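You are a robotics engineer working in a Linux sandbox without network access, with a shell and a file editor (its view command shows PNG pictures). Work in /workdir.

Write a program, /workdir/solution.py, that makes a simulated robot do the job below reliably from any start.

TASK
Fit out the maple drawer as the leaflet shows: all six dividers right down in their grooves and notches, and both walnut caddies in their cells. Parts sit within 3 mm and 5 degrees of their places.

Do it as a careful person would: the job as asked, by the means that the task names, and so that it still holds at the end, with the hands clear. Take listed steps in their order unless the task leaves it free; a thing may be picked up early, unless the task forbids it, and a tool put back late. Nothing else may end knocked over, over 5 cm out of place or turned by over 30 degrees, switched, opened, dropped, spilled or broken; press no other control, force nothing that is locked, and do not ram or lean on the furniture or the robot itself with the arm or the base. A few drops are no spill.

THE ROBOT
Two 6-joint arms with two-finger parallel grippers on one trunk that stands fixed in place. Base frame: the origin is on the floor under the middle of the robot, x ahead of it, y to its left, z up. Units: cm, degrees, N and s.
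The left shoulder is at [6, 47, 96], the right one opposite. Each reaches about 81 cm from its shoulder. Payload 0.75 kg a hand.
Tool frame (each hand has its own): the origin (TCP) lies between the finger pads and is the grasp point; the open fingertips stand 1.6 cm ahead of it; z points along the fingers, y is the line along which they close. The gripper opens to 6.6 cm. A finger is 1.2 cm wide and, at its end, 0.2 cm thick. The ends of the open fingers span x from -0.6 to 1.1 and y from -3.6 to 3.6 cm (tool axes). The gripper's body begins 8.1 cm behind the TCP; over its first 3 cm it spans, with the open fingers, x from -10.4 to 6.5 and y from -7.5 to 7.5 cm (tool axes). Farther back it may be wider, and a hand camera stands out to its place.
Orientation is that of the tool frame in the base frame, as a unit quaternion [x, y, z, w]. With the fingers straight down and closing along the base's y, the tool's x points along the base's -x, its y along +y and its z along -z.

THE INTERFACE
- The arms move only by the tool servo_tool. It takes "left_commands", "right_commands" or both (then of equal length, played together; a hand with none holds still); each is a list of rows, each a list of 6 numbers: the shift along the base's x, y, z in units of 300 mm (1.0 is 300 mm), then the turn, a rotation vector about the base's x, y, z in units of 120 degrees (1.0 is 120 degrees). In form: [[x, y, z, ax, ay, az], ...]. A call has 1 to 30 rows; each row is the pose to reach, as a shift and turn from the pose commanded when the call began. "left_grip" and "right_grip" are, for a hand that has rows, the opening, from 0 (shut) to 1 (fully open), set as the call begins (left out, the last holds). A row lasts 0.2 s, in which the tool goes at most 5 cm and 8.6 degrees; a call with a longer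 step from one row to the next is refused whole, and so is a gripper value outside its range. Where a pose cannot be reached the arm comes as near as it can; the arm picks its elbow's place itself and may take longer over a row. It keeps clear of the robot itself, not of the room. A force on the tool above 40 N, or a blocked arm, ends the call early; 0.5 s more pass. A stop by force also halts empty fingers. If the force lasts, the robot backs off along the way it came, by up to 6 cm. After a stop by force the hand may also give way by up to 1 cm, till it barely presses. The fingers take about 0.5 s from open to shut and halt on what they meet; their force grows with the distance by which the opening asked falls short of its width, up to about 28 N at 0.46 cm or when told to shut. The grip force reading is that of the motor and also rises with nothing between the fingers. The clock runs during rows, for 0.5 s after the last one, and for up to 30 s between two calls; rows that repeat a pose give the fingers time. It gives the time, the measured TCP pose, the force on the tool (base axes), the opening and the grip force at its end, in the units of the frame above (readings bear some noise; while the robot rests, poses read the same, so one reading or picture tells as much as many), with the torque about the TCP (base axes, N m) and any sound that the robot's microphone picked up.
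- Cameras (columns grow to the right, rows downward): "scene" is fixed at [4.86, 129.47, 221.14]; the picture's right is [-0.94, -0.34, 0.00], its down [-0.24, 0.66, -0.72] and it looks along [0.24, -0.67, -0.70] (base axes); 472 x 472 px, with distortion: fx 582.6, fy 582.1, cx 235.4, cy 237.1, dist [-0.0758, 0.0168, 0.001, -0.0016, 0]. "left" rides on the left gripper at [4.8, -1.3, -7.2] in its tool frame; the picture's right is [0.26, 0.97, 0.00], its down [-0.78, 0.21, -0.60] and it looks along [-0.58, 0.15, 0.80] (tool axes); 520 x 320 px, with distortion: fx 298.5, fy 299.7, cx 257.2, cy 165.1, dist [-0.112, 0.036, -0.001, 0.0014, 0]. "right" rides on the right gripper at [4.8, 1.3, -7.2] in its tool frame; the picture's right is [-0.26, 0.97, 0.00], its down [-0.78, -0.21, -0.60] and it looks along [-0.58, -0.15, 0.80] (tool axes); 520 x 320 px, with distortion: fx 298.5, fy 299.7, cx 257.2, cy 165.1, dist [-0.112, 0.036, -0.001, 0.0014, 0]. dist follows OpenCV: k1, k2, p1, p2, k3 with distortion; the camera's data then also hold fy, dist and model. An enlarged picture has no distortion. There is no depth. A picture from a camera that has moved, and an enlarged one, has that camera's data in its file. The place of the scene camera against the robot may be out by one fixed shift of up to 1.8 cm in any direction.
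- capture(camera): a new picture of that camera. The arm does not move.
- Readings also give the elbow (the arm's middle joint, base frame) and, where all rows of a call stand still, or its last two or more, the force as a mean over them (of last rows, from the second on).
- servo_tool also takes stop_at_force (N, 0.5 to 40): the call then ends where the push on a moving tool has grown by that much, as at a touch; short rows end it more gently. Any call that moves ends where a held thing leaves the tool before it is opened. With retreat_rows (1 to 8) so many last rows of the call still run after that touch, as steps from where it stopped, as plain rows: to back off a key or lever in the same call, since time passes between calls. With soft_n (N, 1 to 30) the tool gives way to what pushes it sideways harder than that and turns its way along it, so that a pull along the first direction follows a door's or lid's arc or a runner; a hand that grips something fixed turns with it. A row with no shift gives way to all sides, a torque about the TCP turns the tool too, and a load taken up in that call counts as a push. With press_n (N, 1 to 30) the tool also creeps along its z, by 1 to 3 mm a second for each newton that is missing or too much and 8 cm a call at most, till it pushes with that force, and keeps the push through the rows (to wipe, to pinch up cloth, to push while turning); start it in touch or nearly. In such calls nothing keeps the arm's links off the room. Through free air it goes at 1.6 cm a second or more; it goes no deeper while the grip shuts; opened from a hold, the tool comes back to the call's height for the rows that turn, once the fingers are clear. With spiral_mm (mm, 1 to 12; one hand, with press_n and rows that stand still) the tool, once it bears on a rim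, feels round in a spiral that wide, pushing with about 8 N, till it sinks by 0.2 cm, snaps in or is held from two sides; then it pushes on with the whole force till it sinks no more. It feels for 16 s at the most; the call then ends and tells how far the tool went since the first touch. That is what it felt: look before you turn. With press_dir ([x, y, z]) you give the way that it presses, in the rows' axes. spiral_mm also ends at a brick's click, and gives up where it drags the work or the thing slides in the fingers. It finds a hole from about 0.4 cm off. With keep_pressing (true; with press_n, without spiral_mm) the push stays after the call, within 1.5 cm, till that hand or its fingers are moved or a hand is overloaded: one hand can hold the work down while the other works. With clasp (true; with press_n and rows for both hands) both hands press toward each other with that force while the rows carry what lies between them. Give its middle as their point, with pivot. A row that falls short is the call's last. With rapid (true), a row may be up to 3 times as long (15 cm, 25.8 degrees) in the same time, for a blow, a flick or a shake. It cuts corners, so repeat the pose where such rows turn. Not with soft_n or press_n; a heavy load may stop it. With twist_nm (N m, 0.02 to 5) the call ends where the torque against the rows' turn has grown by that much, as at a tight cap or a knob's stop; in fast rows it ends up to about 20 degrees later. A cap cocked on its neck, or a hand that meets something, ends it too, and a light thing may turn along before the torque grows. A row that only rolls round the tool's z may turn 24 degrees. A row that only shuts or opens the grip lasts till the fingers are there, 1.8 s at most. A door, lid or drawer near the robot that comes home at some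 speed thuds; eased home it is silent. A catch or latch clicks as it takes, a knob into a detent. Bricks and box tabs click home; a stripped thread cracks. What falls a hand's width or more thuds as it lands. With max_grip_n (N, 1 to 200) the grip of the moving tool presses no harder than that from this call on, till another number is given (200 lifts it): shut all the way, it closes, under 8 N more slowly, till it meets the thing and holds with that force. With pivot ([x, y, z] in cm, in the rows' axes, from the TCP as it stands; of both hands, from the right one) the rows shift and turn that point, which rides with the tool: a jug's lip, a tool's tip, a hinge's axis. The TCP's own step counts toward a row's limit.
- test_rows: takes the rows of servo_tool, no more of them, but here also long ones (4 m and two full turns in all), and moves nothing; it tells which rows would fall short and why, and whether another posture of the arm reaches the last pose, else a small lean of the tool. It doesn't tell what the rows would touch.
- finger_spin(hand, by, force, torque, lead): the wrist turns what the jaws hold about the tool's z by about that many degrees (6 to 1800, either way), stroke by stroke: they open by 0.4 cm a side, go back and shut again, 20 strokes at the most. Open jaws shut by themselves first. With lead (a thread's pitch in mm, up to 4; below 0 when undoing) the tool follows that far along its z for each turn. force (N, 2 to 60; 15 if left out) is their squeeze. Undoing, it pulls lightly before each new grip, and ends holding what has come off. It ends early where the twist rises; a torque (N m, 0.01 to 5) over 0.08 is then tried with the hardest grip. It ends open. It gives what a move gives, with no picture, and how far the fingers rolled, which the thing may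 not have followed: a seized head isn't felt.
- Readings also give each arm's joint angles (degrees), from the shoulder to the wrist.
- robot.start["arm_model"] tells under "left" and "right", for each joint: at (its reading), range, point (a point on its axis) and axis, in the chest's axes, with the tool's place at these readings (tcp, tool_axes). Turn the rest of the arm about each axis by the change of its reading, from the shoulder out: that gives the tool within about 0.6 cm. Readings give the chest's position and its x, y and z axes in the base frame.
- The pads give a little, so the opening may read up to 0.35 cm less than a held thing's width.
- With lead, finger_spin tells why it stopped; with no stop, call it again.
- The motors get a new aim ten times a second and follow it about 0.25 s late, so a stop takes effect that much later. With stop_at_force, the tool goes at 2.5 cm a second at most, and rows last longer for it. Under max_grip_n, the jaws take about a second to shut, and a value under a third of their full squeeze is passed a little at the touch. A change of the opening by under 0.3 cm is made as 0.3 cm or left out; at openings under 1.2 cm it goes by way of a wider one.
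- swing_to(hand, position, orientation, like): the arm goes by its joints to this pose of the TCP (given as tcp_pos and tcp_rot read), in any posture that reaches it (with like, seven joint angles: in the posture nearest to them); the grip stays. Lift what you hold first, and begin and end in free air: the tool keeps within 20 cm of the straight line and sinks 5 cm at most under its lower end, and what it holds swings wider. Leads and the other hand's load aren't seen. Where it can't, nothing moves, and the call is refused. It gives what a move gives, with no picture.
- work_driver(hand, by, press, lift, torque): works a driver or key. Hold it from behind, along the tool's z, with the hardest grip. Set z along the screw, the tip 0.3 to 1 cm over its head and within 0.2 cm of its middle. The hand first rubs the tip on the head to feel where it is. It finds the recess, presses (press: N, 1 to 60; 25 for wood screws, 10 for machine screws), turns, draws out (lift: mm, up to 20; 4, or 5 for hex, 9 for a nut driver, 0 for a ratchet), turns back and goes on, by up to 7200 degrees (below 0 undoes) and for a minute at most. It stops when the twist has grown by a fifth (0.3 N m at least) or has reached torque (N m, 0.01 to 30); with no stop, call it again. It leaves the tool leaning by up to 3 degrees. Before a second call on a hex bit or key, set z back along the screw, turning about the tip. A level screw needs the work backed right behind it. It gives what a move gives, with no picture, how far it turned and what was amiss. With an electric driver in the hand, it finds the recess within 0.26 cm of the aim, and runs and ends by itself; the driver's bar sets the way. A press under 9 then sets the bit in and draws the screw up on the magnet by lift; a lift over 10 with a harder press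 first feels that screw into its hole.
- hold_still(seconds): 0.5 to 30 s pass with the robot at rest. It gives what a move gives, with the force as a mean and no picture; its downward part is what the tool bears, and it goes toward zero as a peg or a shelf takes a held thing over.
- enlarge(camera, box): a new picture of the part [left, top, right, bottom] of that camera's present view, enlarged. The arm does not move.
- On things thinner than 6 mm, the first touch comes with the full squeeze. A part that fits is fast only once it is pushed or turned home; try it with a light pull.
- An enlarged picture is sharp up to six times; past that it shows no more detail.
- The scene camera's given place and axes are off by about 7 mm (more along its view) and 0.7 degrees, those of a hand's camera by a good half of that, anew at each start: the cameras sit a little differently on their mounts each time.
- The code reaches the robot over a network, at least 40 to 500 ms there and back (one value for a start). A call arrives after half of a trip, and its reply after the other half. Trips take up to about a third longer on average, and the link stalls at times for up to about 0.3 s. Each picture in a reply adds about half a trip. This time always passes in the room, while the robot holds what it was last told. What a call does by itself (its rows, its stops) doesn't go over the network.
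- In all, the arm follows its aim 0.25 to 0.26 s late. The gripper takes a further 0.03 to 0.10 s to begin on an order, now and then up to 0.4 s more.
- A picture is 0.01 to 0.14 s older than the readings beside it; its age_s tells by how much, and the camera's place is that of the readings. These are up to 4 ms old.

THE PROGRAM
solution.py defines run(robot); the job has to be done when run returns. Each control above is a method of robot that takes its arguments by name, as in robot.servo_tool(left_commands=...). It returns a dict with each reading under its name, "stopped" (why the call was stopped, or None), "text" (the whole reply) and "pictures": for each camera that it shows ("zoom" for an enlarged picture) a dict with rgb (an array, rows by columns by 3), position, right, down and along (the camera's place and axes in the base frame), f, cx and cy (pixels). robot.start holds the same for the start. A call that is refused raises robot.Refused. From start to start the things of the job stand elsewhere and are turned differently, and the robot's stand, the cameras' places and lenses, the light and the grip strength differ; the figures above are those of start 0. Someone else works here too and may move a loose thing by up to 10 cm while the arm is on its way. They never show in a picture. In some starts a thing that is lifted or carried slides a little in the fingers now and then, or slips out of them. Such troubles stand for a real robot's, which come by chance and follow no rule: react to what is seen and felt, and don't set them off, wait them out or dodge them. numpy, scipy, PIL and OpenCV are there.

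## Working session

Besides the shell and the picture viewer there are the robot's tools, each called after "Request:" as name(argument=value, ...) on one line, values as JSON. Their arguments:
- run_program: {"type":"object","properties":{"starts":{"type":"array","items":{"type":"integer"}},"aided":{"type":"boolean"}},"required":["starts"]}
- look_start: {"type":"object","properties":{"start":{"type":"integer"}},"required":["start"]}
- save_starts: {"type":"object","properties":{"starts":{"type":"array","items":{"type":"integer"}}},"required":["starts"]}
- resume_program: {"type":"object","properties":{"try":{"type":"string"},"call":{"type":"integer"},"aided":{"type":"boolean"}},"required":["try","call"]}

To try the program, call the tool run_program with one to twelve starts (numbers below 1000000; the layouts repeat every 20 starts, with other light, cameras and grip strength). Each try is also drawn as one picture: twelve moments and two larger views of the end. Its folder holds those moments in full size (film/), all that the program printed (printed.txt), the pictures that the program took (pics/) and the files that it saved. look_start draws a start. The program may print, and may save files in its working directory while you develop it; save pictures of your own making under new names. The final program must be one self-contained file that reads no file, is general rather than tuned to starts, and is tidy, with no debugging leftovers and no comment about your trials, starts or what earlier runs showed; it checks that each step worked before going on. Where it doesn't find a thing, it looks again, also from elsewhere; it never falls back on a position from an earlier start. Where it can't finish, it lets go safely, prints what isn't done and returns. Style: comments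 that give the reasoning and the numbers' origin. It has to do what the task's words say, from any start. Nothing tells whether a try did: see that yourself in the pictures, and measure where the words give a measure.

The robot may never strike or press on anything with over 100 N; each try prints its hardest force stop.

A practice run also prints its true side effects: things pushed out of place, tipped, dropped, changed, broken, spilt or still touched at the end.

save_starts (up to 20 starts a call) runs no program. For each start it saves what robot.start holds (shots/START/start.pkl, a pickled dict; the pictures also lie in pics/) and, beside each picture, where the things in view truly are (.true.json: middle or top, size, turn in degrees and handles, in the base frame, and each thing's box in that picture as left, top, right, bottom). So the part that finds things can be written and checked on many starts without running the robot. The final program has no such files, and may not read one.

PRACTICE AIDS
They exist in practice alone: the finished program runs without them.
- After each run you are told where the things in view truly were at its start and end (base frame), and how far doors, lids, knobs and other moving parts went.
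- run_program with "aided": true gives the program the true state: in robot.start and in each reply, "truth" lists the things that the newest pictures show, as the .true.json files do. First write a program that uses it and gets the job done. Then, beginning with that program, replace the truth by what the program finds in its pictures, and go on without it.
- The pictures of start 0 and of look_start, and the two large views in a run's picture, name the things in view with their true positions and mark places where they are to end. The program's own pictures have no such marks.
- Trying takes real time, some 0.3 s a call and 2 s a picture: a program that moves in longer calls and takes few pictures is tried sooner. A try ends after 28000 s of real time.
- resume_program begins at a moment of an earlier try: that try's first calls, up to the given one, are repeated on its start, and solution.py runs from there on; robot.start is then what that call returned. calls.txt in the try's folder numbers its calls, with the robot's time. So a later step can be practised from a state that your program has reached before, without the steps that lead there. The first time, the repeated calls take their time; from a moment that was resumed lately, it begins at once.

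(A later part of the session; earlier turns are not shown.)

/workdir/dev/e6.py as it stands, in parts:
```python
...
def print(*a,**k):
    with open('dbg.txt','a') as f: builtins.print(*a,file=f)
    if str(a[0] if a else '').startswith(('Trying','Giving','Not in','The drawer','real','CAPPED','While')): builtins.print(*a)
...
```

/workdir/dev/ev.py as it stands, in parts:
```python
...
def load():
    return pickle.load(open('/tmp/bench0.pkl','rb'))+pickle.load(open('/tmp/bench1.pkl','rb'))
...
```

```bash
cd /workdir; cat src/p7_plan.py src/p9_job.py
```

```text
# ---------------------------------------------------------------- planning

AJAR = 2.6      # the opening with which the fingers pass a plate: 9 mm to spare on each side
LIFT = 8.6      # this far above its place, a part clears the drawer's rim by over 2 cm
PEEK = 3.4      # this far from a grasp, the open fingers are still clear of the part
RELAY = 6.0     # the cost of one more move: about that of a grasp 10 cm off the middle
HALF_TURN = pose(rot(Z, np.pi))


class Grasp:
    """A tool pose in a part's axes, the side (out) from which the hand comes, and the width
    between the pads. The fingertips may be aimed by give into what the part lies on."""

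    def __init__(self, cost, pose, out, width, give=0.0):
        self.cost, self.pose, self.out, self.width, self.give = cost, pose, out, width, give
        self.opening = min(max(width + 1.4, AJAR), OPEN)

    def back(self, distance):
        return pose(p=distance * self.out) @ self.pose

    def way(self):
        """Tool poses and openings as the hand comes to the part."""
        return [(self.back(self.give), self.opening), (self.back(PEEK), OPEN), (self.back(LIFT), OPEN)]

    def suits(self, shape, pads):
        """Whether the hand passes the part, and these points, in tool axes, are on its wood."""
        solid = np.tile(np.eye(4), (len(shape.boxes), 1, 1)), shape.boxes[:, 0], shape.boxes[:, 1]
        return (box_distance(moved(self.pose, hand_balls(self.opening)), solid) > 0.4
                and all(box_distance(point[None], solid) < 0 for point in np.c_[pads, np.zeros(len(pads))]))


@functools.lru_cache(maxsize=None)
def pinches(shape):
    """The grasps in which a part can be put in: from above, on its upright plate. Leaning along
    the plate gains reach. Off the middle, the part may turn in the fingers."""
    pad, found = [[x, 0, z] for x in (-0.4, 0.45, 1.3) for z in (0, 1.4)], []
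    for along, lean, flip in itertools.product(np.arange(-11.25, 11.3, 0.75), range(-45, 46, 5), (0, np.pi)):
        # The middle of the pads, 4 mm off the tool's axis, comes 1 cm below the top edge.
        G = pose(rot(Y, lean * DEG) @ rot(Z, flip) @ DOWN, (along, 0, shape.high[Z] - 1)) @ pose(p=(-0.4, 0, 0))
        grasp = Grasp((along / 4) ** 2 + (lean / 28) ** 2, G, np.eye(3)[Z], 0.8 if shape is SHAPES['caddy'] else THICK)
        if grasp.suits(shape, apply(G, pad)):
            found.append(grasp)
    return found


@functools.lru_cache(maxsize=None)
def holds(shape):
    """The grasps for a part that has fallen: from any side, across either axis. Where that is too
    wide for the fingers, their tips come to stand on the side instead, to drag the part."""
    found = []
    for side, across, sign in itertools.product((X, Y, Z), (X, Y, Z), (-1, 1)):
        if side == across:
            continue
        out, closing = sign * np.eye(3)[side], np.eye(3)[across]
        face = pose(np.c_[np.cross(closing, out), closing, out], shape.middle + out * shape.half)
        width, ends = 2 * shape.half[across], shape.half[3 - side - across] - 0.7
        depths = [0] if width > OPEN else [2.2] if width < 1 else [0.75, 1.5]
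        for along, lean, flip, depth in itertools.product(np.linspace(-ends, ends, 2 * int(ends / 1.1) + 1)
                                                          if ends > 0 else [0], range(-45, 46, 15), (0, np.pi), depths):
            G = face @ pose(rot(Y, lean * DEG) @ rot(Z, flip) @ DOWN, (along, 0, -depth)) @ pose(p=(-0.45, 0, -1.6))
            cost = (np.hypot(along, shape.half[side] - depth) / 5) ** 2 + (lean / 30) ** 2 + 2 * (depth < 1)
            grasp = Grasp(cost, G, out, width, give=0.7 * (depth < 1))
            pads = [[along + x, y * (width / 2 - 0.1), -0.2] for x in (-0.6, 0, 0.6) for y in (-1, 1)]
            if width > OPEN or grasp.suits(shape, apply(face, pads)):
                found.append(grasp)
    return found


def strain(arm, poses):
    """How near to a straight elbow, a straight wrist or a limit the arm is at these tool poses."""
    cost = 0
    for T in poses:
        q = arm.angles_for(T)
        if q is None:
            return np.inf
        bends = np.array([q[2] - arm.links.crank, q[4]]) / DEG
        cost += (np.maximum(38 - bends, 0) ** 2).sum() / 150 + (q[3] / 2) ** 2 + (q[5] / 2.8) ** 8
    return cost


def squeeze(room):
    """The cost of coming this near to something."""
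    return (max(1.2 - room, 0) / 0.5) ** 2 if room > 0.35 else np.inf


def meeting(held, opening, grasp):
    """The cost of a grasp on a part that the other hand has at the tool pose held."""
    taker = np.concatenate([moved(G, hand_balls(wide, SHUN)) for G, wide in grasp.way()])
    return squeeze(ball_distance(moved(held, hand_balls(opening)), taker) - 0.3)


def cheapest(options, extra):
    """The best of some options (cost, ...), with a further cost added that is slow to work out."""
    best = (np.inf,)
    for cost, *option in sorted(options, key=lambda option: option[0]):
        if cost >= best[0]:
            break
        best = min(best, (cost + extra(*option), *option), key=lambda option: option[0])
    return best


class Planner(Survey):
    """Choosing hands and grasps. Neither arm reaches everything, so a part may have to be stood
    down in the drawer's middle by one hand and taken on by the other. One that has fallen over
    is picked up as it lies and handed to the other hand, which can then pinch it from above.

    Poses of parts are in the drawer's axes; None stands for "in a hand"."""

    def reach(self, arm, P, grasp):
        if P is None:
            return np.inf if arm.held else 0
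        T = self.drawer.pose() @ P
        return strain(arm, [T @ grasp.back(LIFT), T @ grasp.pose])

    def crowding(self, arm, P, grasp, boxes):
        if P is None:
            giver = self.other(arm)
            return meeting(inv(giver.held.local), giver.width + 1.4, grasp)
        T, room = self.drawer.pose() @ P, np.inf
        for tool, opening in [(T @ G, wide) for G, wide in grasp.way()] + [(raised(T @ grasp.pose, LIFT), AJAR)]:
            q = arm.angles_for(tool)
            if q is None or room < 0.35:
                return np.inf
            room = min(room, box_distance(arm.balls(q, opening), boxes))
        return squeeze(room)

    def offers(self, start, grasps):
        """(cost, arm, grasp) for each way of taking a part that is within reach."""
        options = ((grasp.cost + self.misses[grasp] + self.reach(arm, start, grasp), arm, grasp)
                   for arm in self.arms for grasp in grasps)
        return [option for option in options if option[0] < np.inf]

    def leg(self, part, start, goals):
        """The cheapest (cost, arm, grasp, goal) for one move."""
        boxes = self.boxes(without=[part])
        options = [(cost + self.reach(arm, goal, grasp), arm, grasp, goal)
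                   for cost, arm, grasp in self.offers(start, pinches(part.shape)) for goal in goals]
        return cheapest(options, lambda arm, grasp, goal: sum(self.crowding(arm, P, grasp, boxes) for P in (start, goal)))

    def stands(self, part):
        """Where a part can stand for a while, with a cost where that is tight: a divider on
        the floor of a lane or cell, a caddy on top of a crossing."""
        if part in self.caddies:
            spots = itertools.product((FRONT_RAIL, BACK_RAIL), (-INNER, INNER), [FLOOR + TALL])
        else:
            spots = itertools.product(((FRONT_RAIL + WALL - HALF_X) / 2, (FRONT_RAIL + BACK_RAIL) / 2), [0], [FLOOR])
        boxes = self.boxes(without=[part])
        for spot, turn in itertools.product(spots, range(0, 360, 10)):
            P = pose(rot(Z, turn * DEG), spot)
            room = box_distance(part_balls(part.shape, self.drawer.pose() @ raised(P, 1), 0.6), boxes)
            if room > 0.4:
                yield 3 * max(1 - room, 0), P

    def relay(self, part, start, goals):
        """The cheapest first move by way of a stand, with the cost of both moves."""
        onward = [(RELAY + tight + self.leg(part, stand, goals)[0], stand) for tight, stand in self.stands(part)]
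        cost, *stand = cheapest(onward, lambda stand: self.leg(part, start, [stand])[0])
        return (cost, *self.leg(part, start, stand)[1:]) if stand else (cost,)

    def rescue(self, part, start, goals):
        """The cheapest (cost, arm, grasp, None) for just taking a part, so that the other hand
        has room for a pinch that gets it further."""
        boxes = self.boxes(without=[part])
        onward = {self.other(arm): [(grasp.cost + min(3 * RELAY, *(self.reach(arm, goal, grasp) for goal in goals)), grasp)
                                    for grasp in pinches(part.shape)] for arm in self.arms}
        least = {arm: min(cost for cost, _ in options) for arm, options in onward.items()}

        def extra(arm, grasp, _):
            cost = self.crowding(arm, start, grasp, boxes) - least[arm]
            if cost < np.inf:
                cost += cheapest(onward[arm], lambda pinch: meeting(grasp.pose, grasp.opening, pinch))[0]
            return cost

        offers = self.offers(start, [grasp for grasp in holds(part.shape) if grasp.width < OPEN])
        return cheapest([(cost + least[arm], arm, grasp, None) for cost, arm, grasp in offers], extra)

    def shove(self, part, start):
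        """The cheapest (cost, arm, grasp, place) for dragging a part to where it can be taken."""
        K, boxes, options = self.drawer.pose(), self.boxes(without=[part]), []
        grasps = [grasp for grasp in holds(part.shape) if (start[:3, :3] @ grasp.out)[Z] > 0.65]
        heading = np.arctan2(start[Y, X], start[X, X])
        for length, turn in itertools.product((1.5, 3, 4.5, 7), np.arange(0, 360, 45) * DEG):
            path = [pose(p=rot(Z, heading + turn)[:, X] * gone) @ start for gone in np.arange(0, length + 0.1, 0.5)]
            room = [box_distance(part_balls(part.shape, K @ raised(P, 0.2), 0.8), boxes) for P in path]
            if min(room) > min(room[0], 0) - 0.1:
                ease = cheapest(self.offers(path[-1], [grasp for grasp in grasps if grasp.width < OPEN]),
                                lambda arm, grasp: self.crowding(arm, path[-1], grasp, boxes))[0]
                options += [(cost + length / 2 + min(ease, 5 * RELAY + 5 * self.rng.random()), arm, grasp, path[-1])
                            for cost, arm, grasp in self.offers(start, [grasp for grasp in grasps if grasp.width > OPEN])]
        return cheapest(options, lambda arm, grasp, place: sum(self.crowding(arm, P, grasp, boxes) for P in (start, place)))

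    def plan(self, part, goals):
        """The next move towards one of the goals, as (cost, arm, grasp, place)."""
        start = None if any(arm.held for arm in self.arms) else part.pose_in(self.drawer)
        best = self.leg(part, start, goals)
        if best[0] > RELAY:
            best = min(best, self.relay(part, start, goals), key=lambda option: option[0])
        if best[0] == np.inf:
            best = self.rescue(part, start, goals)
        if best[0] == np.inf and start is not None:
            best = self.shove(part, start)
        return best

    def rendezvous(self, taker, grasp):
        """Angles for the hand that holds a part at which the other one can take it over: low
        above the drawer, so that it would not fall far."""
        giver = self.other(taker)
        held, boxes = inv(giver.held.local), self.boxes(without=[giver.held])
        K, centred, options = self.drawer.pose(), pose(p=-giver.held.shape.middle), []
        for _ in range(12000):
            place = self.rng.uniform((-8, -10, 13), (6, 10, 32))
            T = K @ pose(Rotation.from_quat(self.rng.normal(size=4)).as_matrix(), place) @ centred
            cost = strain(giver, [T @ held, T @ held @ pose(p=(0, 0, -LIFT))])
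            if cost < np.inf:
                options.append((cost + strain(taker, [T @ grasp.back(LIFT), T @ grasp.pose]) + place[Z] / 5, T))

        def crowding(T):
            giving = self.balls(giver, giver.angles_for(T @ held))
            taking = np.concatenate([taker.balls(taker.angles_for(T @ grasp.back(d)), AJAR) for d in (0, LIFT)])
            apart = ball_distance(giving[giving[:, 3] >= 4], taking[taking[:, 3] >= 4])     # wrists and arms
            return squeeze(min(box_distance(np.r_[giving, taking], boxes) - 3, apart - 5))

        cost, *T = cheapest(options, crowding)
        print('   rendezvous', cost, len(options), T and T[0][:3, 3])  # dbg
        return giver.angles_for(T[0] @ held) if T else None


# ---------------------------------------------------------------- the job

PATIENCE = 7200     # seconds; the job takes about 1000 without mishaps


def places():
    """Where each part belongs, in the leaflet's order. Rails and caddies fit either way round."""
    def both_ways(P):
        return [P, P @ HALF_TURN]
    return ([both_ways(pose(rot(Z, np.pi / 2), (x, 0, FLOOR))) for x in (BACK_RAIL, FRONT_RAIL)]
            + [[pose(p=(x, side * y, FLOOR))] for x, y in ((0, INNER), (SHORT_AT, OUTER)) for side in (1, -1)]
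            + [both_ways(pose(p=(CELL[X], side * CELL[Y], FLOOR))) for side in (-1, 1)])


class Fitter(Handler):
    """The job from beginning to end."""

    def seat_of(self, part, goals):
        """The goal that the part sits in, if any. The task allows 3 mm and 5 degrees; some of
        that is kept for errors of sight."""
        middle = pose(p=(0, 0, TALL / 2))
        for goal in goals if part in self.known else ():
            miss = gap(part.pose_in(self.drawer) @ middle, goal @ middle)
            if norm(miss[:3]) < 0.21 and norm(miss[3:]) < 3.75 * DEG:
                return goal
        return None

    def advance(self, part, goals):
        """Make the next move with a part."""
        cost, *move = self.plan(part, goals)
        if not move:
            raise Trouble(f'no hand gets at the {part.name}')
        arm, grasp, place = move
        print(part.name, f'cost {cost:.1f}', arm.name, grasp.pose[:3, 3], grasp.pose[:3, 2], grasp.width, None if place is None else place[:3, 3], len(self.robot.calls))  # dbg
        if grasp.width > OPEN:
            self.drag(arm, part, grasp, place)
            return self.locate(part)
        self.take(arm, part, grasp)
        if place is None:
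            return self.show(arm, part.pose_in(self.drawer))
        if not any(place is goal for goal in goals):
            self.set_down(arm, place)
            self.let_go(arm)
        elif part in self.caddies:
            self.drop_in(arm, place)
            self.let_go(arm)
        else:
            Insertion(self, arm, place).run()
            self.let_go(arm)
            # Its grooves guide it; what is open is whether it is right down.
            part.reset(self.drawer, place, SEATED + spread((0, 0, 0.1), (0, 0.3, 0)))
        if not self.sees(part, arm):
            raise Astray(f'the {part.name} is not where it was left')
        print('   left at', gap(part.pose_in(self.drawer), place) * [10, 10, 10, 57, 57, 57])  # dbg

    def free_hands(self):
        for arm in self.arms:
            if arm.held and arm.grips():
                self.put_by(arm)
            if arm.held:
                self.let_go(arm)

    def fit_in(self, part, goals, trouble=None):
        """Get a part into its place. After any trouble it is looked for anew, and unless it has
        only shifted in a hand, put down first."""
        for _ in range(20):
            if self.arms[0].time > PATIENCE:
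                break
            try:
                holders = [arm for arm in self.arms if arm.held and arm.grips()]
                if holders and isinstance(trouble, Astray):
                    self.show(holders[0], part.pose_in(self.drawer))
                elif trouble:
                    self.free_hands()
                    self.locate(part, likely=goals)
                trouble, part.seat = None, self.seat_of(part, goals)
                if part.seat is not None:
                    return
                self.advance(part, goals)
            except (Trouble, self.robot.Refused) as new:
                print(f'Trying again: {new}.')
                trouble = new
        raise Trouble(f'the {part.name} could not be put in its place')

    def review(self):
        """Look at the full drawer from three sides, in case that later work has upset earlier.
        What is missed is looked for, and put right unless it is a rail that others lie on."""
        views, votes = [], collections.Counter()
        for _ in range(3):
            view = self.look_at(apply(self.drawer.pose(), (0, 0, RIM)), views)
            votes.update(self.examine(view))
            views.append(view.pin(self.drawer))
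        for part, goals in zip(self.parts, places()):
            print('   review', part.name, votes[part], min((gap(part.pose_in(self.drawer), g) for g in goals), key=lambda d: norm(d[3:])) * [10, 10, 10, 57, 57, 57])  # dbg
            if votes[part] <= 0:
                part.seat = None
                self.locate(part, likely=goals)
                part.seat = self.seat_of(part, goals)
                if part not in self.parts[:2]:
                    self.fit_in(part, goals)

    def work(self):
        self.find_kit()
        for arm in self.arms:
            self.calibrate(arm)
        self.locate(*self.caddies)
        print('kit', unstep(self.board.pose()))  # dbg
        for k, goals in enumerate(places()):
            checkpoint(self, k)  # dbg
            if k == len(self.dividers):     # the caddies are alike; each takes the cell that suits it
                self.parts[k:] = sorted(self.caddies, key=lambda caddy: self.plan(caddy, goals)[0])
            self.fit_in(self.parts[k], goals)
        self.review()

    def finish(self):
        """Leave the hands empty and clear, and tell what is not done."""
        for action in [self.free_hands] + [lambda arm=arm: self.go(arm, self.home(arm)) for arm in self.arms]:
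            try:
                action()
            except (Trouble, self.robot.Refused) as trouble:
                print(f'While clearing away: {trouble}.')
        undone = [part.name for part in self.parts if part.seat is None]
        print('Not in place: ' + ', '.join(undone) + '.' if undone else 'The drawer is fitted out.')


def run(robot):
    fitter = Fitter(robot)
    try:
        fitter.work()
    except (Trouble, robot.Refused) as trouble:
        print(f'Giving up: {trouble}.')
    finally:
        fitter.finish()
```

```bash
cd /workdir; cat src/p8_fit.py
```

```text
# ---------------------------------------------------------------- handling

SEATED = spread((0.03, 0.035, 0.03), (0.6, 0.08, 0.15))      # a divider's play in its grooves


class Handler(Planner):
    """Taking a part, watching it with the other hand's camera, and letting it go."""

    def around(self, part):
        corners = apply(part.pose(), part.shape.corners * [1.15, 1.15, 1])
        return np.r_[corners, corners - (0, 0, 3)]

    def approach(self, arm, part, grasp):
        """Come to just short of a grasp, looking twice on the way: someone may have moved the
        part meanwhile, or it may have slid in the other hand. A hand that leans much has the
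        part in view only the second time."""
        self.go(arm, arm.angles_for(part.pose() @ grasp.back(LIFT)))
        for distance in (LIFT, PEEK):
            if distance < LIFT:
                arm.line(part.pose() @ grasp.back(distance), 0.9)
            elif len(Edges(self.view(arm), self.known, [part]).owner) < 60:
                continue
            self.other(arm).check_grip()
            part.loosen(spread(0.05, 0.2) * (5 if self.other(arm).held else 1), grasp.pose)
            if not any(self.examine(self.photograph(arm), part)[part] > 0 for _ in range(2)) and not part.unmoved:
                raise Astray(f'the {part.name} is not where it was')
        part.unmoved = False
        arm.grip(grasp.opening)

    def take(self, arm, part, grasp):
        """Grasp a part, and lift it or have the other hand let it go."""
        giver = self.other(arm)
        if giver.held:
            self.go(giver, self.rendezvous(arm, grasp))
        self.approach(arm, part, grasp)
        T, arm.width = part.pose() @ grasp.pose, grasp.width
        arm.line(T, 0.5, free=not grasp.give, stop_at_force=15)
        if norm(gap(arm.tool.pose(), T)[:3]) < 0.8:
            arm.grip(0)
        print('   opening', arm.opening, gap(arm.tool.pose(), T) * [10, 10, 10, 57, 57, 57])  # dbg
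        if not arm.grips():
            self.misses[grasp] += 3
            self.withdraw(arm, part.pose()[:3, :3] @ grasp.out)
            raise Astray(f'the fingers missed the {part.name}')
        # The pads set the plane of a pinched plate. Within it, the pose is as good as the approach was.
        part.reset(arm.tool, inv(grasp.pose), np.zeros(6))
        part.loosen(spread((0.25, 0.02, 0.25), (0.3 if grasp.width < 1 else 4, 1.5, 0.3)), grasp.pose)
        arm.held, part.seat = part, None
        if giver.held:
            giver.held = None
            self.withdraw(giver, -giver.tool.pose()[:3, Z])
        else:
            arm.line(raised(T, 2), 0.4, free=False)
            arm.check_grip()
            arm.line(raised(T, LIFT), 0.9)
        arm.check_grip()

    def withdraw(self, arm, way=None):
        """Open a little, as the fingers may stand close to a wall, and draw back before opening
        fully: as steeply as the fingers' plane allows, unless the way is given."""
        start = arm.tool.pose()
        if way is None:
            way = unit(start[:3, X] * start[Z, X] + start[:3, Z] * (start[Z, Z] - 0.01))
        arm.grip(max(AJAR, arm.width + 1.4))
        for distance, pace in ((3.5, 0.5), (7.5, 1.0)):
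            if arm.angles_for(pose(p=distance * way) @ start, 3 * DEG) is not None:
                arm.line(pose(p=distance * way) @ start, pace)
        arm.grip(OPEN)

    def drag(self, arm, part, grasp, place):
        """Pull a part along under two fingertips. Aimed 6 mm too deep, they press with some newtons."""
        self.approach(arm, part, grasp)
        arm.width = grasp.width
        for T in (part.pose(), self.drawer.pose() @ place):
            arm.line(T @ grasp.back(-0.6), 0.4, free=False, stop_at_force=20)
        self.withdraw(arm)

    def station(self, arm, place):
        """Send the other arm to where its camera tells most about the held part."""
        watcher, part, K = self.other(arm), arm.held, self.drawer.pose()
        lowered = np.r_[self.balls(arm), self.balls(arm, arm.angles_for(self.carry_to(arm, place), 0))]
        prior = np.diag(spread(0.3, 1.5) ** -2)
        ends = [np.c_[np.eye(3), -skew(corner)] for corner in part.shape.corners]

        def doubt(q):
            view = self.planned_view(watcher, q)
            edges = Edges(view, self.known, [part], 5)
            C = np.linalg.inv(prior + edges.slope.T * edges.precision(view) @ edges.slope)
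            return sum(np.trace(A @ C @ A.T) for A in ends)

        size = part.shape.high[X]
        options = [q for q in self.viewpoints(watcher, apply(K @ place, (0, 0, 6)), (18 + size / 2, 32 + size / 2), 60)
                   if ball_distance(watcher.balls(q), lowered) > 6]
        for q in sorted(options, key=doubt)[:5]:
            route = self.route(watcher, q)
            if route and watcher.travel(route):
                return

    def pictures(self, part, arm):
        """A part as the free hand, the scene camera and the hand that works on it see it; each
        tells least about the direction of its own sight. The fullest view comes first, as it is
        the least likely to mistake an edge."""
        views = [self.photograph(camera, self.around(part) if camera is not arm else None)
                 for camera in (self.other(arm), None, arm)]
        return sorted(views, key=lambda view: -len(Edges(view, self.known, [part]).owner))

    def sees(self, part, arm):
        """Correct a part's pose by new pictures. True if more of them show it than miss it."""
        return sum(self.examine(view, part)[part] for view in self.pictures(part, arm)) > 0

    def watch(self, arm):
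        """Measure the held part against the drawer. It turns easily in the fingers, the arm bends
        under a push, and what is fitted has play. Gives the part's pose in the drawer's axes."""
        part = arm.held
        arm.hand.loosen(0.5 * arm.WANDER)
        for divider in self.dividers:
            if divider.seat is not None:
                divider.relax(0.8, SEATED, divider.seat)
        for slip in (1, 5, 12, 12):
            arm.check_grip()
            if slip > 5:
                self.station(arm, part.pose_in(self.drawer))
            part.loosen(slip * spread((0.1, 0.005, 0.1), (0.05, 1.2, 0.05)), inv(part.local))
            if self.sees(part, arm):
                return part.pose_in(self.drawer)
        raise Trouble(f'the {part.name} is not seen in the fingers')

    def carry_to(self, arm, P):
        """The tool's pose that puts the held part at P, given in the drawer's axes."""
        return self.drawer.pose() @ P @ inv(arm.held.local)

    def check_way_round(self, arm):
        """Notches or an open top may have been hidden where the held part lay; now they show."""
        part, views, merits = arm.held, self.pictures(arm.held, arm), []
        ways = [part.local @ flip for flip in part.shape.flips]
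        for part.local in ways:
            merits.append(self.try_out(part, views)[0])
        print('   flips', np.round(merits))  # dbg
        merits[0] = max(merits[0], 0) + 8       # another way has to fit, and better: a notch is worth 15 to 30
        part.local = ways[np.argmax(merits)]
        if np.argmax(merits):
            raise Astray(f'the {part.name} is held another way round')

    def show(self, arm, place):
        """Have a first look at the held part, from where the way to a place will be in view."""
        arm.check_grip()
        self.station(arm, place)
        if arm.held in self.dividers or arm.width > 1:      # a caddy pinched by its partition is upright
            self.check_way_round(arm)
        self.watch(arm)

    def bring(self, arm, above, place):
        """Carry the held part to a pose above its place."""
        self.go(arm, arm.angles_for(self.carry_to(arm, above)))
        self.show(arm, place)

    def steer(self, arm, target, within, free, look=True):
        """Take the held part to a pose, by sight or by the readings. The joints stick, so the aim
        is moved on by what is missing. Gives the shift that is left."""
        aim = target
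        for _ in range(5):
            arm.line(self.carry_to(arm, aim), free=free, stop_at_force=20)
            miss = gap(self.watch(arm) if look else arm.held.pose_in(self.drawer), target)[:3]
            self.note2(arm, target, miss)  # dbg
            if (abs(miss) < within).all() or miss[Z] > 0.6:
                break
            aim = pose(p=-0.6 * miss.clip(-0.2, 0.2)) @ aim
        return miss

    def lower(self, arm, place, stages):
        """Lower the held part through stages (height above its place, tolerances). Where it
        lands on something, it goes back a stage."""
        stage = 0
        for _ in range(len(stages) + 12):
            height, within = stages[stage]
            miss = self.steer(arm, raised(place, height), within, free=stage == 0 or 0.5 < height < 4)
            stage = stage + 1 if miss[Z] < 0.35 else max(stage - 1, 0)
            if stage == len(stages):
                return
        raise Trouble(f'the {arm.held.name} does not go down')

    def set_down(self, arm, place):
        self.bring(arm, raised(place, RIM + 2.8 - place[Z, 3]), place)
        self.lower(arm, place, [(0.8, (0.3, 0.3, 0.5)), (-0.1, (0.4, 0.4, 0.2))])

    def drop_in(self, arm, cell):
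        """A caddy has 1.5 mm of play to the back and front, where it has to pass the rim and then
        the dividers' tops, and 3 mm to the sides. Below their tops it hardly shows, so the last
        centimetre goes by the readings. Pressed on the floor it would skid, so it is let go a
        millimetre above that."""
        self.bring(arm, raised(cell, LIFT), cell)
        tight, loose = (0.08, 0.18, 0.3), (0.25, 0.25, 0.3)
        self.lower(arm, cell, [(6.35, tight), (5.4, tight), (4.3, loose), (1.0, loose)])
        self.steer(arm, raised(cell, 0.1), (0.2, 0.1, 0.15), free=False, look=False)

    def let_go(self, arm):
        arm.held.reset(self.drawer, arm.held.pose_in(self.drawer), spread(0.15, 1.0))
        arm.held = None
        self.withdraw(arm)

    def put_by(self, arm):
        """Lower the held part straight down until it rests on something."""
        part, T = arm.held, arm.tool.pose()
        boxes, depth = self.boxes(without=[part]), 0.0
        while (box_distance(np.r_[part_balls(part.shape, raised(part.pose(), -depth), 0.6),
                                  moved(raised(T, -depth), hand_balls(arm.opening))], boxes) > 0
               and arm.angles_for(raised(T, -depth - 0.1), 3 * DEG) is not None):
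            depth += 0.1
        arm.line(raised(T, -depth), 0.5, free=False, stop_at_force=15)


class Insertion:
    """The way of a held divider into its place. Grooves and notches have lead-ins at their sides,
    but lengthwise there is half a millimetre of play, which is finer than the arm moves. So one
    end goes in first, 2 mm short of its groove's back, and is eased against that; then the rest
    follows. A stage that failed is taken back and done again.

    Poses are told by the depths of the two bottom corners below the rim, the leading one first,
    by the shift towards the leading end, and by how far the other end is swung aside."""

    PLAY, DIP = 0.05, 0.55

    def __init__(self, handler, arm, goal):
        self.handler, self.arm, self.part, self.goal = handler, arm, arm.held, goal
        # A short divider has a groove at its front end only. The others lead with the end that
        # is nearer to the fingers, so that they cannot wedge.
        self.short = self.part.name == 'short divider'
        self.tilt = 0.0 if self.short else 1.1
        self.turn = HALF_TURN if self.short or inv(self.part.local)[X, 3] < 0 else pose()
        self.half = self.part.shape.high[X]
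        self.mouth = goal @ self.turn @ pose(p=(self.half, 0, RIM - FLOOR))     # the leading corner at the rim
        self.beside = 0.0       # a trial shift to the side, for when the sight misleads
        self.drift = 0.0        # how far the other end has been seen to stray aside as it comes down

    def pose(self, first, second, shift=0.0, aside=0.0):
        R = rot(Z, -aside / (2 * self.half)) @ rot(Y, (first - second) / (2 * self.half))
        return self.mouth @ pose(R, (shift, self.beside, -first)) @ pose(p=(-self.half, 0, 0)) @ self.turn

    def state(self):
        """The shift, and the sideways offsets and depths of both corners, as now believed."""
        P = inv(self.mouth) @ self.part.pose_in(self.handler.drawer) @ self.turn
        x, y, z = apply(P, [(self.half, 0, 0), (-self.half, 0, 0)]).T
        return x[0], y - self.beside, -z

    def move(self, first, second, shift=0.0, aside=0.0, pace=0.3, look=True):
        T = self.handler.carry_to(self.arm, self.pose(first, second, shift, aside))
        self.arm.line(T, pace, free=first < 0, stop_at_force=20)
        before = self.state()  # dbg
        if look:
            self.handler.watch(self.arm)
        self.handler.note(self.arm, (first, second, shift, aside), before, self.state() if look else None)  # dbg
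        return self.state()

    def engage(self):
        """From just above the rim, dip the leading corner in."""
        short = self.PLAY - 0.22
        for _ in range(3):
            shift, offsets, _ = self.move(-0.55, -0.55 - self.tilt, short, pace=0.4)
            if max(abs(shift - short), abs(offsets[0])) < 0.18:
                break
        for depth in (self.DIP, self.DIP + 0.2):
            shift, _, depths = self.move(depth, depth - self.tilt, short)
            if depths[0] > self.DIP / 2:
                return shift > self.PLAY - GROOVE + 0.02
        return False

    def ease(self, first, second):
        """Lead it against the groove's back. The joints stick, so the aim may have to go beyond
        that; too far beyond, the other end swings aside. Gives the aim that did it, or None."""
        aim = np.array([self.PLAY + 0.04, 0])
        for _ in range(5):
            shift, offsets, _ = self.move(first, second, *aim, look=False)
            miss = np.array([min(shift - self.PLAY + 0.03, 0), offsets[1]])
            if miss[0] > -0.03 and abs(miss[1]) < 0.1:
                return aim
            aim -= np.clip(miss * [1, 0.6], -0.1, 0.1)
            if aim[0] > self.PLAY + 0.3:
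                break
        return None

    def enter(self):
        """Get both ends in, to below the dividers' tops, which are 0.8 under the rim."""
        if not self.engage():
            return False
        for harder in (0, 0.04, 0.08):
            aim = self.ease(self.DIP, self.DIP - self.tilt)
            if aim is None:
                return False
            if not self.short:
                _, offsets, depths = self.move(0.6, 0.7, aim[0] + harder, aim[1] - self.drift)
                if depths.min() < 0.25:
                    self.drift = np.clip(self.drift + 0.7 * offsets[1], -0.3, 0.3)
                    continue
            return self.move(1.7, 1.7, aim[0] - 0.04, pace=0.4)[2].min() > 1.1
        return False

    def cross(self):
        """Pass the depth of 3.4, where the notches' ends meet. No second groove lines a short
        divider up for that, so it stays against the back of its first."""
        lead = self.PLAY + 0.05 if self.short else 0.0
        for _ in range(3):
            if self.move(4.3, 4.3, lead, pace=0.4)[2].min() > 3.85:
                return True
            self.move(2.7, 2.7, lead)
            aim = self.ease(2.7, 2.7)
            lead = lead if aim is None else aim[0]
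        return False

    def seat(self):
        """Go down to the floor, aiming a little deeper for the arm's lag."""
        floor = RIM - FLOOR
        return any(self.move(floor + more, floor + more)[2].min() > floor - 0.2 for more in (0.15, 0.3, 0.45))

    def run(self):
        self.handler.bring(self.arm, self.pose(-2.8, -2.8 - self.tilt), self.goal)
        for attempt, self.beside in enumerate((0, 0, 0, 0.12, -0.12, 0, 0.2, -0.2, 0, 0)):
            if attempt % 3 == 2:
                self.handler.station(self.arm, self.goal)
            if self.enter() and self.cross() and self.seat():
                return
        raise Trouble(f'the {self.part.name} does not go in')
```

```bash
cd /workdir; cat src/p4_arm.py src/p2_filter.py
```

```text
# ---------------------------------------------------------------- the arms

JOINTS = [0, 1, 3, 4, 5, 6]             # the readings list a third joint that never moves
DOWN = np.diag([-1.0, 1.0, -1.0])       # fingers down, closing along y
OPEN = 6.6

# Outline of the open +y finger as its camera sees it, in tool axes: upper edge, the tip's
# two corners, lower edge. Triangulated from the two hand cameras.
FINGER = np.array([[1.69, 4.82, -2.0], [0.95, 3.33, 1.6], [-0.03, 3.28, 1.48], [-1.23, 3.6, -2.0]])


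def finger_balls(opening):
    """Balls [x, y, z, radius] in tool axes that fill the fingers; they taper as FINGER does."""
    balls = []
    for back in (0.3, 1.0, 1.9, 3.0, 4.4, 6.2, 8.2):
        radius = max(0.3, 0.1 + 0.21 * back)
        for x in (-0.05 - 0.33 * back + radius, 0.95 + 0.2 * back - radius):
            balls += [[x, side * (opening / 2 + radius), 1.6 - back, radius] for side in (-1, 1)]
    return np.array(balls)


# The rest of the hand, as the other hand's camera shows it: the fingers' rail, the housing
# and its bracket, the camera on either side, motor and wrist.
HAND_BALLS = np.array([[0.6, y, -10.0, 2.6] for y in (-5, 0, 5)] + [[-8.0, 0, -10.8, 3.2], [-4.0, 0, -12.0, 2.5]]
                      + [[5.3, y, -8.3, 1.5] for y in (-1.3, 1.3)] + [[0, 0, -14.5, 3.5], [0, 0, -20.0, 4.0]])


SHUN = 2.5      # the robot keeps its hands and arms about this far apart by its own rules


@functools.lru_cache(maxsize=64)
def hand_balls(opening, extra=0.0):
    return np.r_[finger_balls(opening), HAND_BALLS + [0, 0, 0, extra]]


class Linkage(Frame):
    """An arm's six joints from the shoulder on. What is uncertain is each joint's zero."""

    def __init__(self, belief, parent, model):
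        super().__init__(belief, parent, None, np.full(6, 3 * DEG))
        points = np.array(model['point'])
        self.side = np.sign(model['axis'][0][Z])      # the left arm counts three joints backward
        self.lengths = norm(np.diff([points[1], points[3], points[5], model['tcp']], axis=0))
        upper = rot(Z, -self.side * model['at'][0] * DEG) @ (points[3] - points[1])
        self.crank = np.arctan2(upper[X], upper[Z]) - model['at'][1] * DEG     # the elbow is set off
        self.limits = np.array(model['range'])[JOINTS] * DEG
        self.q, self.zeros = np.zeros(6), np.zeros(6)

    def forward(self, q):
        """The tool's pose, and the axis of each joint and a point on it."""
        A = rot(Z, self.side * q[0])
        B = A @ rot(Y, q[1] + q[2] - np.pi / 2)
        C = B @ rot(X, self.side * q[3]) @ rot(Y, q[4])
        elbow = A @ rot(Y, q[1] + self.crank)[:, Z] * self.lengths[0]
        wrist = elbow + B[:, X] * self.lengths[1]
        T = pose(C @ rot(X, self.side * q[5]) @ rot(Y, np.pi / 2), wrist + C[:, X] * self.lengths[2])
        axes = np.array([self.side * A[:, Z], A[:, Y], A[:, Y], self.side * B[:, X], C[:, Y], self.side * C[:, X]])
        return T, axes, np.array([np.zeros(3), np.zeros(3), elbow, wrist, wrist, wrist])

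    def backward(self, T):
        """Joint angles, elbow up, that put the tool at T; None where it is too far."""
        (a, b, c), R = self.lengths, T[:3, :3]
        wrist = T[:3, 3] - R[:, Z] * c
        far = norm(wrist)
        if not 15 < far < a + b:
            return None
        heading = np.arctan2(wrist[Y], wrist[X])
        lean = np.arccos(wrist[Z] / far) - np.arccos((a * a + far * far - b * b) / (2 * a * far))
        bend = np.arccos((far * far - a * a - b * b) / (2 * a * b))
        M = (rot(Z, heading) @ rot(Y, lean + bend - np.pi / 2)).T @ R @ rot(Y, -np.pi / 2)
        return np.array([self.side * heading, lean - self.crank, bend + self.crank,
                         self.side * np.arctan2(M[1, 0], -M[2, 0]), np.arccos(np.clip(M[0, 0], -1, 1)),
                         self.side * np.arctan2(M[0, 1], M[0, 2])])

    def rates(self, q):
        """Shift and turn of the tool, in the shoulder's axes, for each joint's turn."""
        T, axes, points = self.forward(q)
        return np.c_[np.cross(axes, T[:3, 3] - points), axes].T

    def true_angles(self):
        return self.q + self.zeros + self.belief.x[self.slot]

    def settle(self):
        self.zeros = self.zeros + self.belief.x[self.slot]

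    def own_pose(self):
        return self.forward(self.true_angles())[0]

    def own_motion(self):
        return adjoint(pose(self.own_pose()[:3, :3].T)) @ self.rates(self.true_angles())


class Arm:
    """One arm, moved by its joints: rows are the poses of chosen joint angles, so that none
    can be out of reach. Angles q are those that the motors read."""

    WANDER = spread(0.04, 0.06)     # what the calibration leaves unexplained, anew in each posture

    def __init__(self, robot, name, belief, arms):
        self.robot, self.name, self.belief, self.arms = robot, name, belief, arms
        model, picture = robot.start['arm_model'][name], robot.start['pictures'][name]
        self.shoulder = np.array(model['point'][1]) + np.round(robot.start['chest position'], 1)
        self.base = Frame(belief, None, pose(p=self.shoulder), spread(0.6, (0.6, 0.6, 0.3)))
        self.links = Linkage(belief, self.base, model)
        self.wrist = Frame(belief, self.links, pose(), spread(0.5, 0.4))
        self.hand = Frame(belief, self.wrist, pose(), self.WANDER)      # carries the camera
        self.tool = Frame(belief, self.hand, pose(), spread((0.04, 0.03, 0.08), 0.3))
        self.held, self.width = None, 0.0       # the part in the fingers, and its width there
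        self.lags = np.zeros((2, 6))
        self.read(robot.start)
        self.mount = inv(pose(p=self.shoulder) @ self.links.forward(self.q)[0]) @ camera_pose(picture)
        self.goal = self.aim = None     # the angles last wanted, and those commanded for them
        self.aim_known = False

    @property
    def q(self):
        return self.links.q

    def read(self, reply):
        """Take in the readings. They are rounded, so tool pose and elbow sharpen the angles."""
        value = lambda key: np.array(reply[f'{self.name}_{key}'], float)
        q = value('joint angles')[JOINTS] * DEG
        T, axes, points = self.links.forward(q)
        told = pose(Rotation.from_quat(value('tcp_rot')).as_matrix(), value('tcp_pos') - self.shoulder)
        elbow_rates = np.cross(axes, points[2] - points).T * (np.arange(6) < 2)
        weights = 1 / np.repeat([0.015, 0.001, 0.015, 0.0006, 0.0006], 3)     # noise of each kind
        A = np.r_[self.links.rates(q), elbow_rates, np.eye(6)] * weights[:, None]
        b = np.r_[gap(told, T), value('elbow') - self.shoulder - points[2], np.zeros(6)] * weights
        self.opening, self.time = float(value('opening')), float(reply['time_s'])
        self.arrive(q + np.linalg.lstsq(A, b, rcond=None)[0])

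    def read_camera(self, picture):
        """A picture comes without readings, but the joints creep; its camera's place tells how far."""
        told = pose(p=-self.shoulder) @ camera_pose(picture) @ inv(self.mount)
        self.arrive(self.q + np.linalg.solve(self.links.rates(self.q), gap(told, self.links.forward(self.q)[0])))

    def arrive(self, q):
        self.hand.relax(np.exp(-norm(q - self.q) / (40 * DEG)), self.WANDER)
        self.links.q = q

    # Where things are for given angles, and the other way round.

    def tip(self):
        return self.wrist.local @ self.hand.local @ self.tool.local

    def tool_at(self, q):
        return self.base.local @ self.links.forward(q + self.links.zeros)[0] @ self.tip()

    def angles_for(self, T, margin=6 * DEG):
        """Angles that truly put the tool at T. None near a joint's limit, or where elbow or
        wrist are so straight that the robot might take the other way round them."""
        true = self.links.backward(inv(self.base.local) @ T @ inv(self.tip()))
        if true is None:
            return None
        q = true - self.links.zeros
        free = np.minimum(q - self.links.limits[:, 0], self.links.limits[:, 1] - q).min()
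        bend = min(min(q[2], true[2]) - self.links.crank - 3 * DEG, q[4], true[4])
        return q if free > 0.6 * margin and bend > 3 * DEG + 2 * margin else None

    def balls(self, q=None, opening=None):
        """Balls [x, y, z, radius] that fill fingers, hand and arm."""
        q = self.q if q is None else q
        balls = moved(self.tool_at(q), hand_balls(self.opening if opening is None else opening))
        shoulder, elbow, wrist = apply(self.base.local, self.links.forward(q + self.links.zeros)[2][1:4])
        links = np.r_[np.linspace(shoulder, elbow, 6)[2:], np.linspace(elbow, wrist, 8)[1:-1]]
        return np.r_[balls, np.c_[links, np.full(len(links), 4.5)]]

    # Moving.

    def lag(self, q, way):
        """How far the command must lead the angles q, for joints that turn up (+1), down (-1)
        or not at all (0): the sag under the arm's weight, plus the friction, which grows with
        that load. The figures are this type of arm's means; self.lags learns the rest."""
        T, axes, points = self.links.forward(q)
        elbow, wrist = points[2], points[3]
        load = np.zeros(6)      # N m, from the links' masses in kg and the joints that bear them
        for mass, centre, n in ((0.8, 0.7 * elbow, 2), (0.75, (elbow + wrist) / 2, 3),
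                                (0.9, 0.6 * wrist + 0.4 * T[:3, 3], 5)):
            load[:n] += (axes * np.cross(centre - points, [0, 0, -0.0981 * mass])).sum(1)[:n]
        sag = np.array([0, -0.15 - 0.13 * load[1], -0.6, -load[3], -0.08, 0]) * DEG
        friction = np.array([0.26, 0.15 + 0.08 * load[1], 0.34, 0.12, 0.14, 0.22]) * DEG
        return sag + self.lags[0] + way * (friction + self.lags[1])

    def aim_at(self, q):
        """Command the angles outright. Rows count from the commanded pose, which no reading
        tells, so it is set like this whenever that count is in doubt."""
        aim = q + self.lag(q, 0)
        T = self.links.forward(aim)[0]
        try:
            reply = self.robot.swing_to(hand=self.name, position=(T[:3, 3] + self.shoulder).tolist(),
                                        orientation=Rotation.from_matrix(T[:3, :3]).as_quat().tolist(),
                                        like=np.insert(q / DEG, 2, 0).tolist())
        except self.robot.Refused:      # it is tried again after the next move through free air
            print('   swing refused')  # dbg
            return
        self.goal, self.aim, self.aim_known = q, aim, True
        for arm in self.arms:
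            arm.read(reply)

    def stay(self):
        """Begin afresh from where the arm is. At the start and after a stop, the command is near."""
        self.goal, self.aim, self.aim_known = self.q, self.q, False
        self.aim_at(self.q)

    def send(self, aims, **options):
        """Play commanded angles as rows; False if the robot stopped early or fell short. Twenty
        rows of 8 degrees stay under the half turn that a rotation vector can tell."""
        scale = np.repeat([30, 120 * DEG], 3)
        for first in range(0, len(aims), 20):
            batch, T = aims[first:first + 20], self.links.forward(self.aim)[0]
            rows = [(gap(self.links.forward(aim)[0], T) / scale).tolist() for aim in batch]
            reply = self.robot.servo_tool(**{f'{self.name}_commands': rows}, **options)
            self.aim = batch[-1]
            for arm in self.arms:
                arm.read(reply)
            why = reply['stopped'] or next((line for line in reply['text'].splitlines() if 'out of reach' in line), '')
            if why:
                print(f'The {self.name} arm: {why}')
                self.stay()
                return False
        return True

    def travel(self, route):
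        """Go through the angles of a route, at up to 4.5 cm and 8 degrees a row."""
        corners = [self.aim] + [q + self.lag(q, 0) for q in route]
        fine = np.concatenate([np.linspace(a, b, 24, endpoint=False) for a, b in zip(corners, corners[1:])]
                              + [corners[-1:]])
        poses = [self.links.forward(aim)[0] for aim in fine]
        steps = np.array([gap(b, a) for a, b in zip(poses, poses[1:])])
        rows = np.r_[0, np.cumsum(np.maximum(norm(steps[:, :3]) / 4.5, norm(steps[:, 3:]) / (7.8 * DEG)) + 1e-9)]
        pace = np.r_[0.3, 0.7, np.ones(int(rows[-1])), 0.6, 0.3, 0.1, 0]      # ease in and out
        marks = np.cumsum(pace) / pace.sum() * rows[-1]
        self.goal = route[-1]
        arrived = self.send(np.array([np.interp(marks, rows, column) for column in fine.T]).T)
        if arrived and not self.aim_known:
            self.aim_at(self.goal)
        return arrived

    def line(self, B, pace=0.3, free=True, **options):
        """Take the tool straight to B, pace cm a row, leading each joint by its lag. Where it
        ends in free air, what is left over improves the lags; only in part, since the joints
        stick and slip by some 0.15 degrees at random. False if the robot stopped early."""
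        A = self.tool_at(self.goal)
        whole = unstep(inv(A) @ B)
        count = int(max(norm(whole[:3]), 12 * norm(whole[3:])) / pace) + 2
        aims, way, last = [self.aim], np.zeros(6), self.q
        for share in np.linspace(0, 1, count + 1)[1:]:
            q = self.angles_for(A @ step(share * whole), 2 * DEG)
            if q is None:
                raise Trouble(f'the {self.name} arm does not reach')
            moves = abs(q - last) > 0.04 * DEG
            way, last = np.where(moves, np.sign(q - last), way), np.where(moves, q, last)
            aims.append(np.where(way != 0, q + self.lag(q, way), aims[-1]))
        self.goal = q
        arrived = self.send(aims[1:] + aims[-1:] * 2 + [q + self.lag(q, 0)], **options)   # led on, they would creep
        if arrived and free and norm(gap(self.tool.pose(), B)[:3]) > 0.8:       # more than any lag
            print('   far miss', gap(self.tool.pose(), B)[:3])  # dbg
            self.aim_at(q)
        elif arrived and free and self.aim_known:
            left = np.clip(q - self.q, -0.5 * DEG, 0.5 * DEG) * abs(way)
            self.lags = np.clip(self.lags + [0.25 * left, 0.08 * way * left], -0.5 * DEG, 0.5 * DEG)
        return arrived

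    def grip(self, opening):
        """Open or shut the fingers, without moving."""
        self.send([self.aim] * 3, **{f'{self.name}_grip': min(opening / OPEN, 1.0)})

    def grips(self):
        """Whether the opening suits the width; things read about 1 mm thinner between the pads."""
        return abs(self.opening + 0.1 - self.width) < 0.3

    def check_grip(self):
        if self.held and not self.grips():
            raise Astray(f'the {self.held.name} has left the fingers')


def camera_pose(picture):
    axes = np.array([picture['right'], picture['down'], picture['along']]).T
    return pose(Rotation.from_matrix(axes).as_matrix(), picture['position'])


# ---------------------------------------------------------------- what is believed

class Belief:
    """One Kalman filter over all frames: x is a correction on trial, P the covariance."""

    def __init__(self):
        self.frames, self.x, self.P = [], np.zeros(0), np.zeros((0, 0))

    def add(self, frame):
        self.frames.append(frame)
        self.x, self.P = np.pad(self.x, (0, 6)), np.pad(self.P, (0, 6))
        return slice(len(self.x) - 6, len(self.x))

    def solve(self, H, b):
        """The correction that best suits both the belief and the equations H x = b."""
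        return self.P @ np.linalg.solve(np.eye(len(b)) + H @ self.P, b)

    def explain(self, A, change):
        """Add the likeliest correction x with A x = change to the one on trial."""
        self.x += self.P @ A.T @ np.linalg.solve(A @ self.P @ A.T + 1e-9 * np.eye(len(A)), change)

    def accept(self, H):
        """Keep the correction on trial, which rests on the information H."""
        P = np.linalg.solve(np.eye(len(H)) + self.P @ H, self.P)
        self.P = (P + P.T) / 2
        for frame in self.frames:
            frame.settle()
        self.x[:] = 0


class Frame:
    """An uncertain pose that rides on another frame, or on the robot's base."""

    def __init__(self, belief, parent, local, sigma):
        self.belief, self.slot = belief, belief.add(self)
        self.reset(parent, local, sigma)

    def reset(self, parent, local, sigma):
        self.parent, self.local = parent, local
        self.belief.P[self.slot, :] = self.belief.P[:, self.slot] = 0
        self.loosen(sigma)

    def loosen(self, sigma, about=np.eye(4)):
        """Allow for an unseen step, given in the axes of a pose on this frame."""
        A = adjoint(about) * sigma
        self.belief.P[self.slot, self.slot] += A @ A.T

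    def relax(self, kept, sigma, rest=np.eye(4)):
        """Forget some of what is known about a frame that plays round a pose of rest."""
        self.belief.P[self.slot, :] *= kept
        self.belief.P[:, self.slot] *= kept
        self.loosen(sigma * np.sqrt(1 - kept ** 2))
        self.local = rest @ step(kept * unstep(inv(rest) @ self.local))

    def settle(self):
        self.local = self.own_pose()

    def own_pose(self):
        return self.local @ step(self.belief.x[self.slot])

    def own_motion(self):
        return np.eye(6)

    def pose(self):
        return self.parent.pose() @ self.own_pose() if self.parent else self.own_pose()

    def motion(self):
        """How the correction x moves this frame, as a step in the base's axes."""
        J = self.parent.motion() if self.parent else np.zeros((6, len(self.belief.x)))
        J[:, self.slot] += adjoint(self.pose()) @ self.own_motion()
        return J

    def motion_against(self, other):
        """The same as seen from another frame, as a step in this frame's axes."""
        return adjoint(inv(self.pose())) @ (self.motion() - other.motion())

    def doubt_against(self, other):
        A = self.motion_against(other)
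        return A @ self.belief.P @ A.T

    def pose_in(self, other):
        return inv(other.pose()) @ self.pose()


class Body(Frame):
    """A thing of the kit."""

    def __init__(self, belief, name, parent, local, sigma):
        super().__init__(belief, parent, local, sigma)
        self.name, self.shape = name, SHAPES[name]
        self.seat = None        # its place in the drawer, once it is in there
        self.unmoved = False    # whether a search has just found it where it was thought to be
```

```bash
cd /workdir; ls shots | tr '\n' ' '; ls shots/0 shots/0/pics; python3 - <<'E'
import json,glob
t=json.load(open(glob.glob('shots/0/pics/*scene*.true.json')[0]))
print(json.dumps(t)[:3000])
E
```

```text
0 1 10 11 12 13 14 15 16 17 18 19 2 3 4 5 6 7 8 9 shots/0:
pics
start.pkl

shots/0/pics:
000_left.json
000_left.png
000_left.true.json
000_right.json
000_right.png
000_right.true.json
000_scene.json
000_scene.png
000_scene.true.json
{"time_s": 0.0, "things": [{"name": "four-notch divider", "centre": [51.5, 21.0, 77.7], "size": [31.3, 0.6, 5.0], "yaw": 0.0, "tilt": 0, "foot_top_z": [75.2, 80.2], "box": [165, 285, 258, 321]}, {"name": "long two-notch divider", "centre": [51.5, 26.5, 77.7], "size": [31.3, 0.6, 5.0], "yaw": 0.0, "tilt": 0, "foot_top_z": [75.2, 80.2], "box": [157, 298, 253, 334]}, {"name": "cross divider", "centre": [51.5, -24.0, 77.7], "size": [25.3, 0.6, 5.0], "yaw": 0.0, "tilt": 0, "foot_top_z": [75.2, 80.2], "box": [222, 200, 288, 225]}, {"name": "short divider", "centre": [51.5, -35.0, 77.7], "size": [10.1, 0.6, 5.0], "yaw": 0.0, "tilt": 0, "foot_top_z": [75.2, 80.2], "box": [250, 186, 276, 201]}, {"name": "walnut caddy", "centre": [46.6, 38.0, 78.0], "size": [9.3, 5.6, 5.6], "yaw": 57.0, "tilt": 0, "foot_top_z": [75.2, 80.8], "box": [187, 331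, 223, 365]}, {"name": "cross divider", "centre": [51.5, -29.5, 77.7], "size": [25.3, 0.6, 5.0], "yaw": 0.0, "tilt": 0, "foot_top_z": [75.2, 80.2], "box": [227, 191, 292, 216]}, {"name": "short divider", "centre": [51.5, -40.5, 77.7], "size": [10.1, 0.6, 5.0], "yaw": 0.0, "tilt": 0, "foot_top_z": [75.2, 80.2], "box": [254, 177, 280, 193]}, {"name": "walnut caddy", "centre": [62.0, 35.3, 78.0], "size": [9.3, 5.6, 5.6], "yaw": -86.0, "tilt": 0, "foot_top_z": [75.2, 80.8], "box": [147, 311, 176, 346]}, {"name": "maple drawer", "centre": [51.5, -1.5, 78.4], "size": [33.0, 27.0, 6.4], "yaw": -90.0, "tilt": 0, "foot_top_z": [75.2, 81.6], "box": [178, 207, 286, 304]}, {"name": "drawer kit board", "centre": [51.5, -1.5, 75.2], "size": [88.0, 32.0, 2.4], "yaw": -90.0, "tilt": 0, "foot_top_z": [74.0, 76.4], "box": [137, 175, 310, 378]}]}
```

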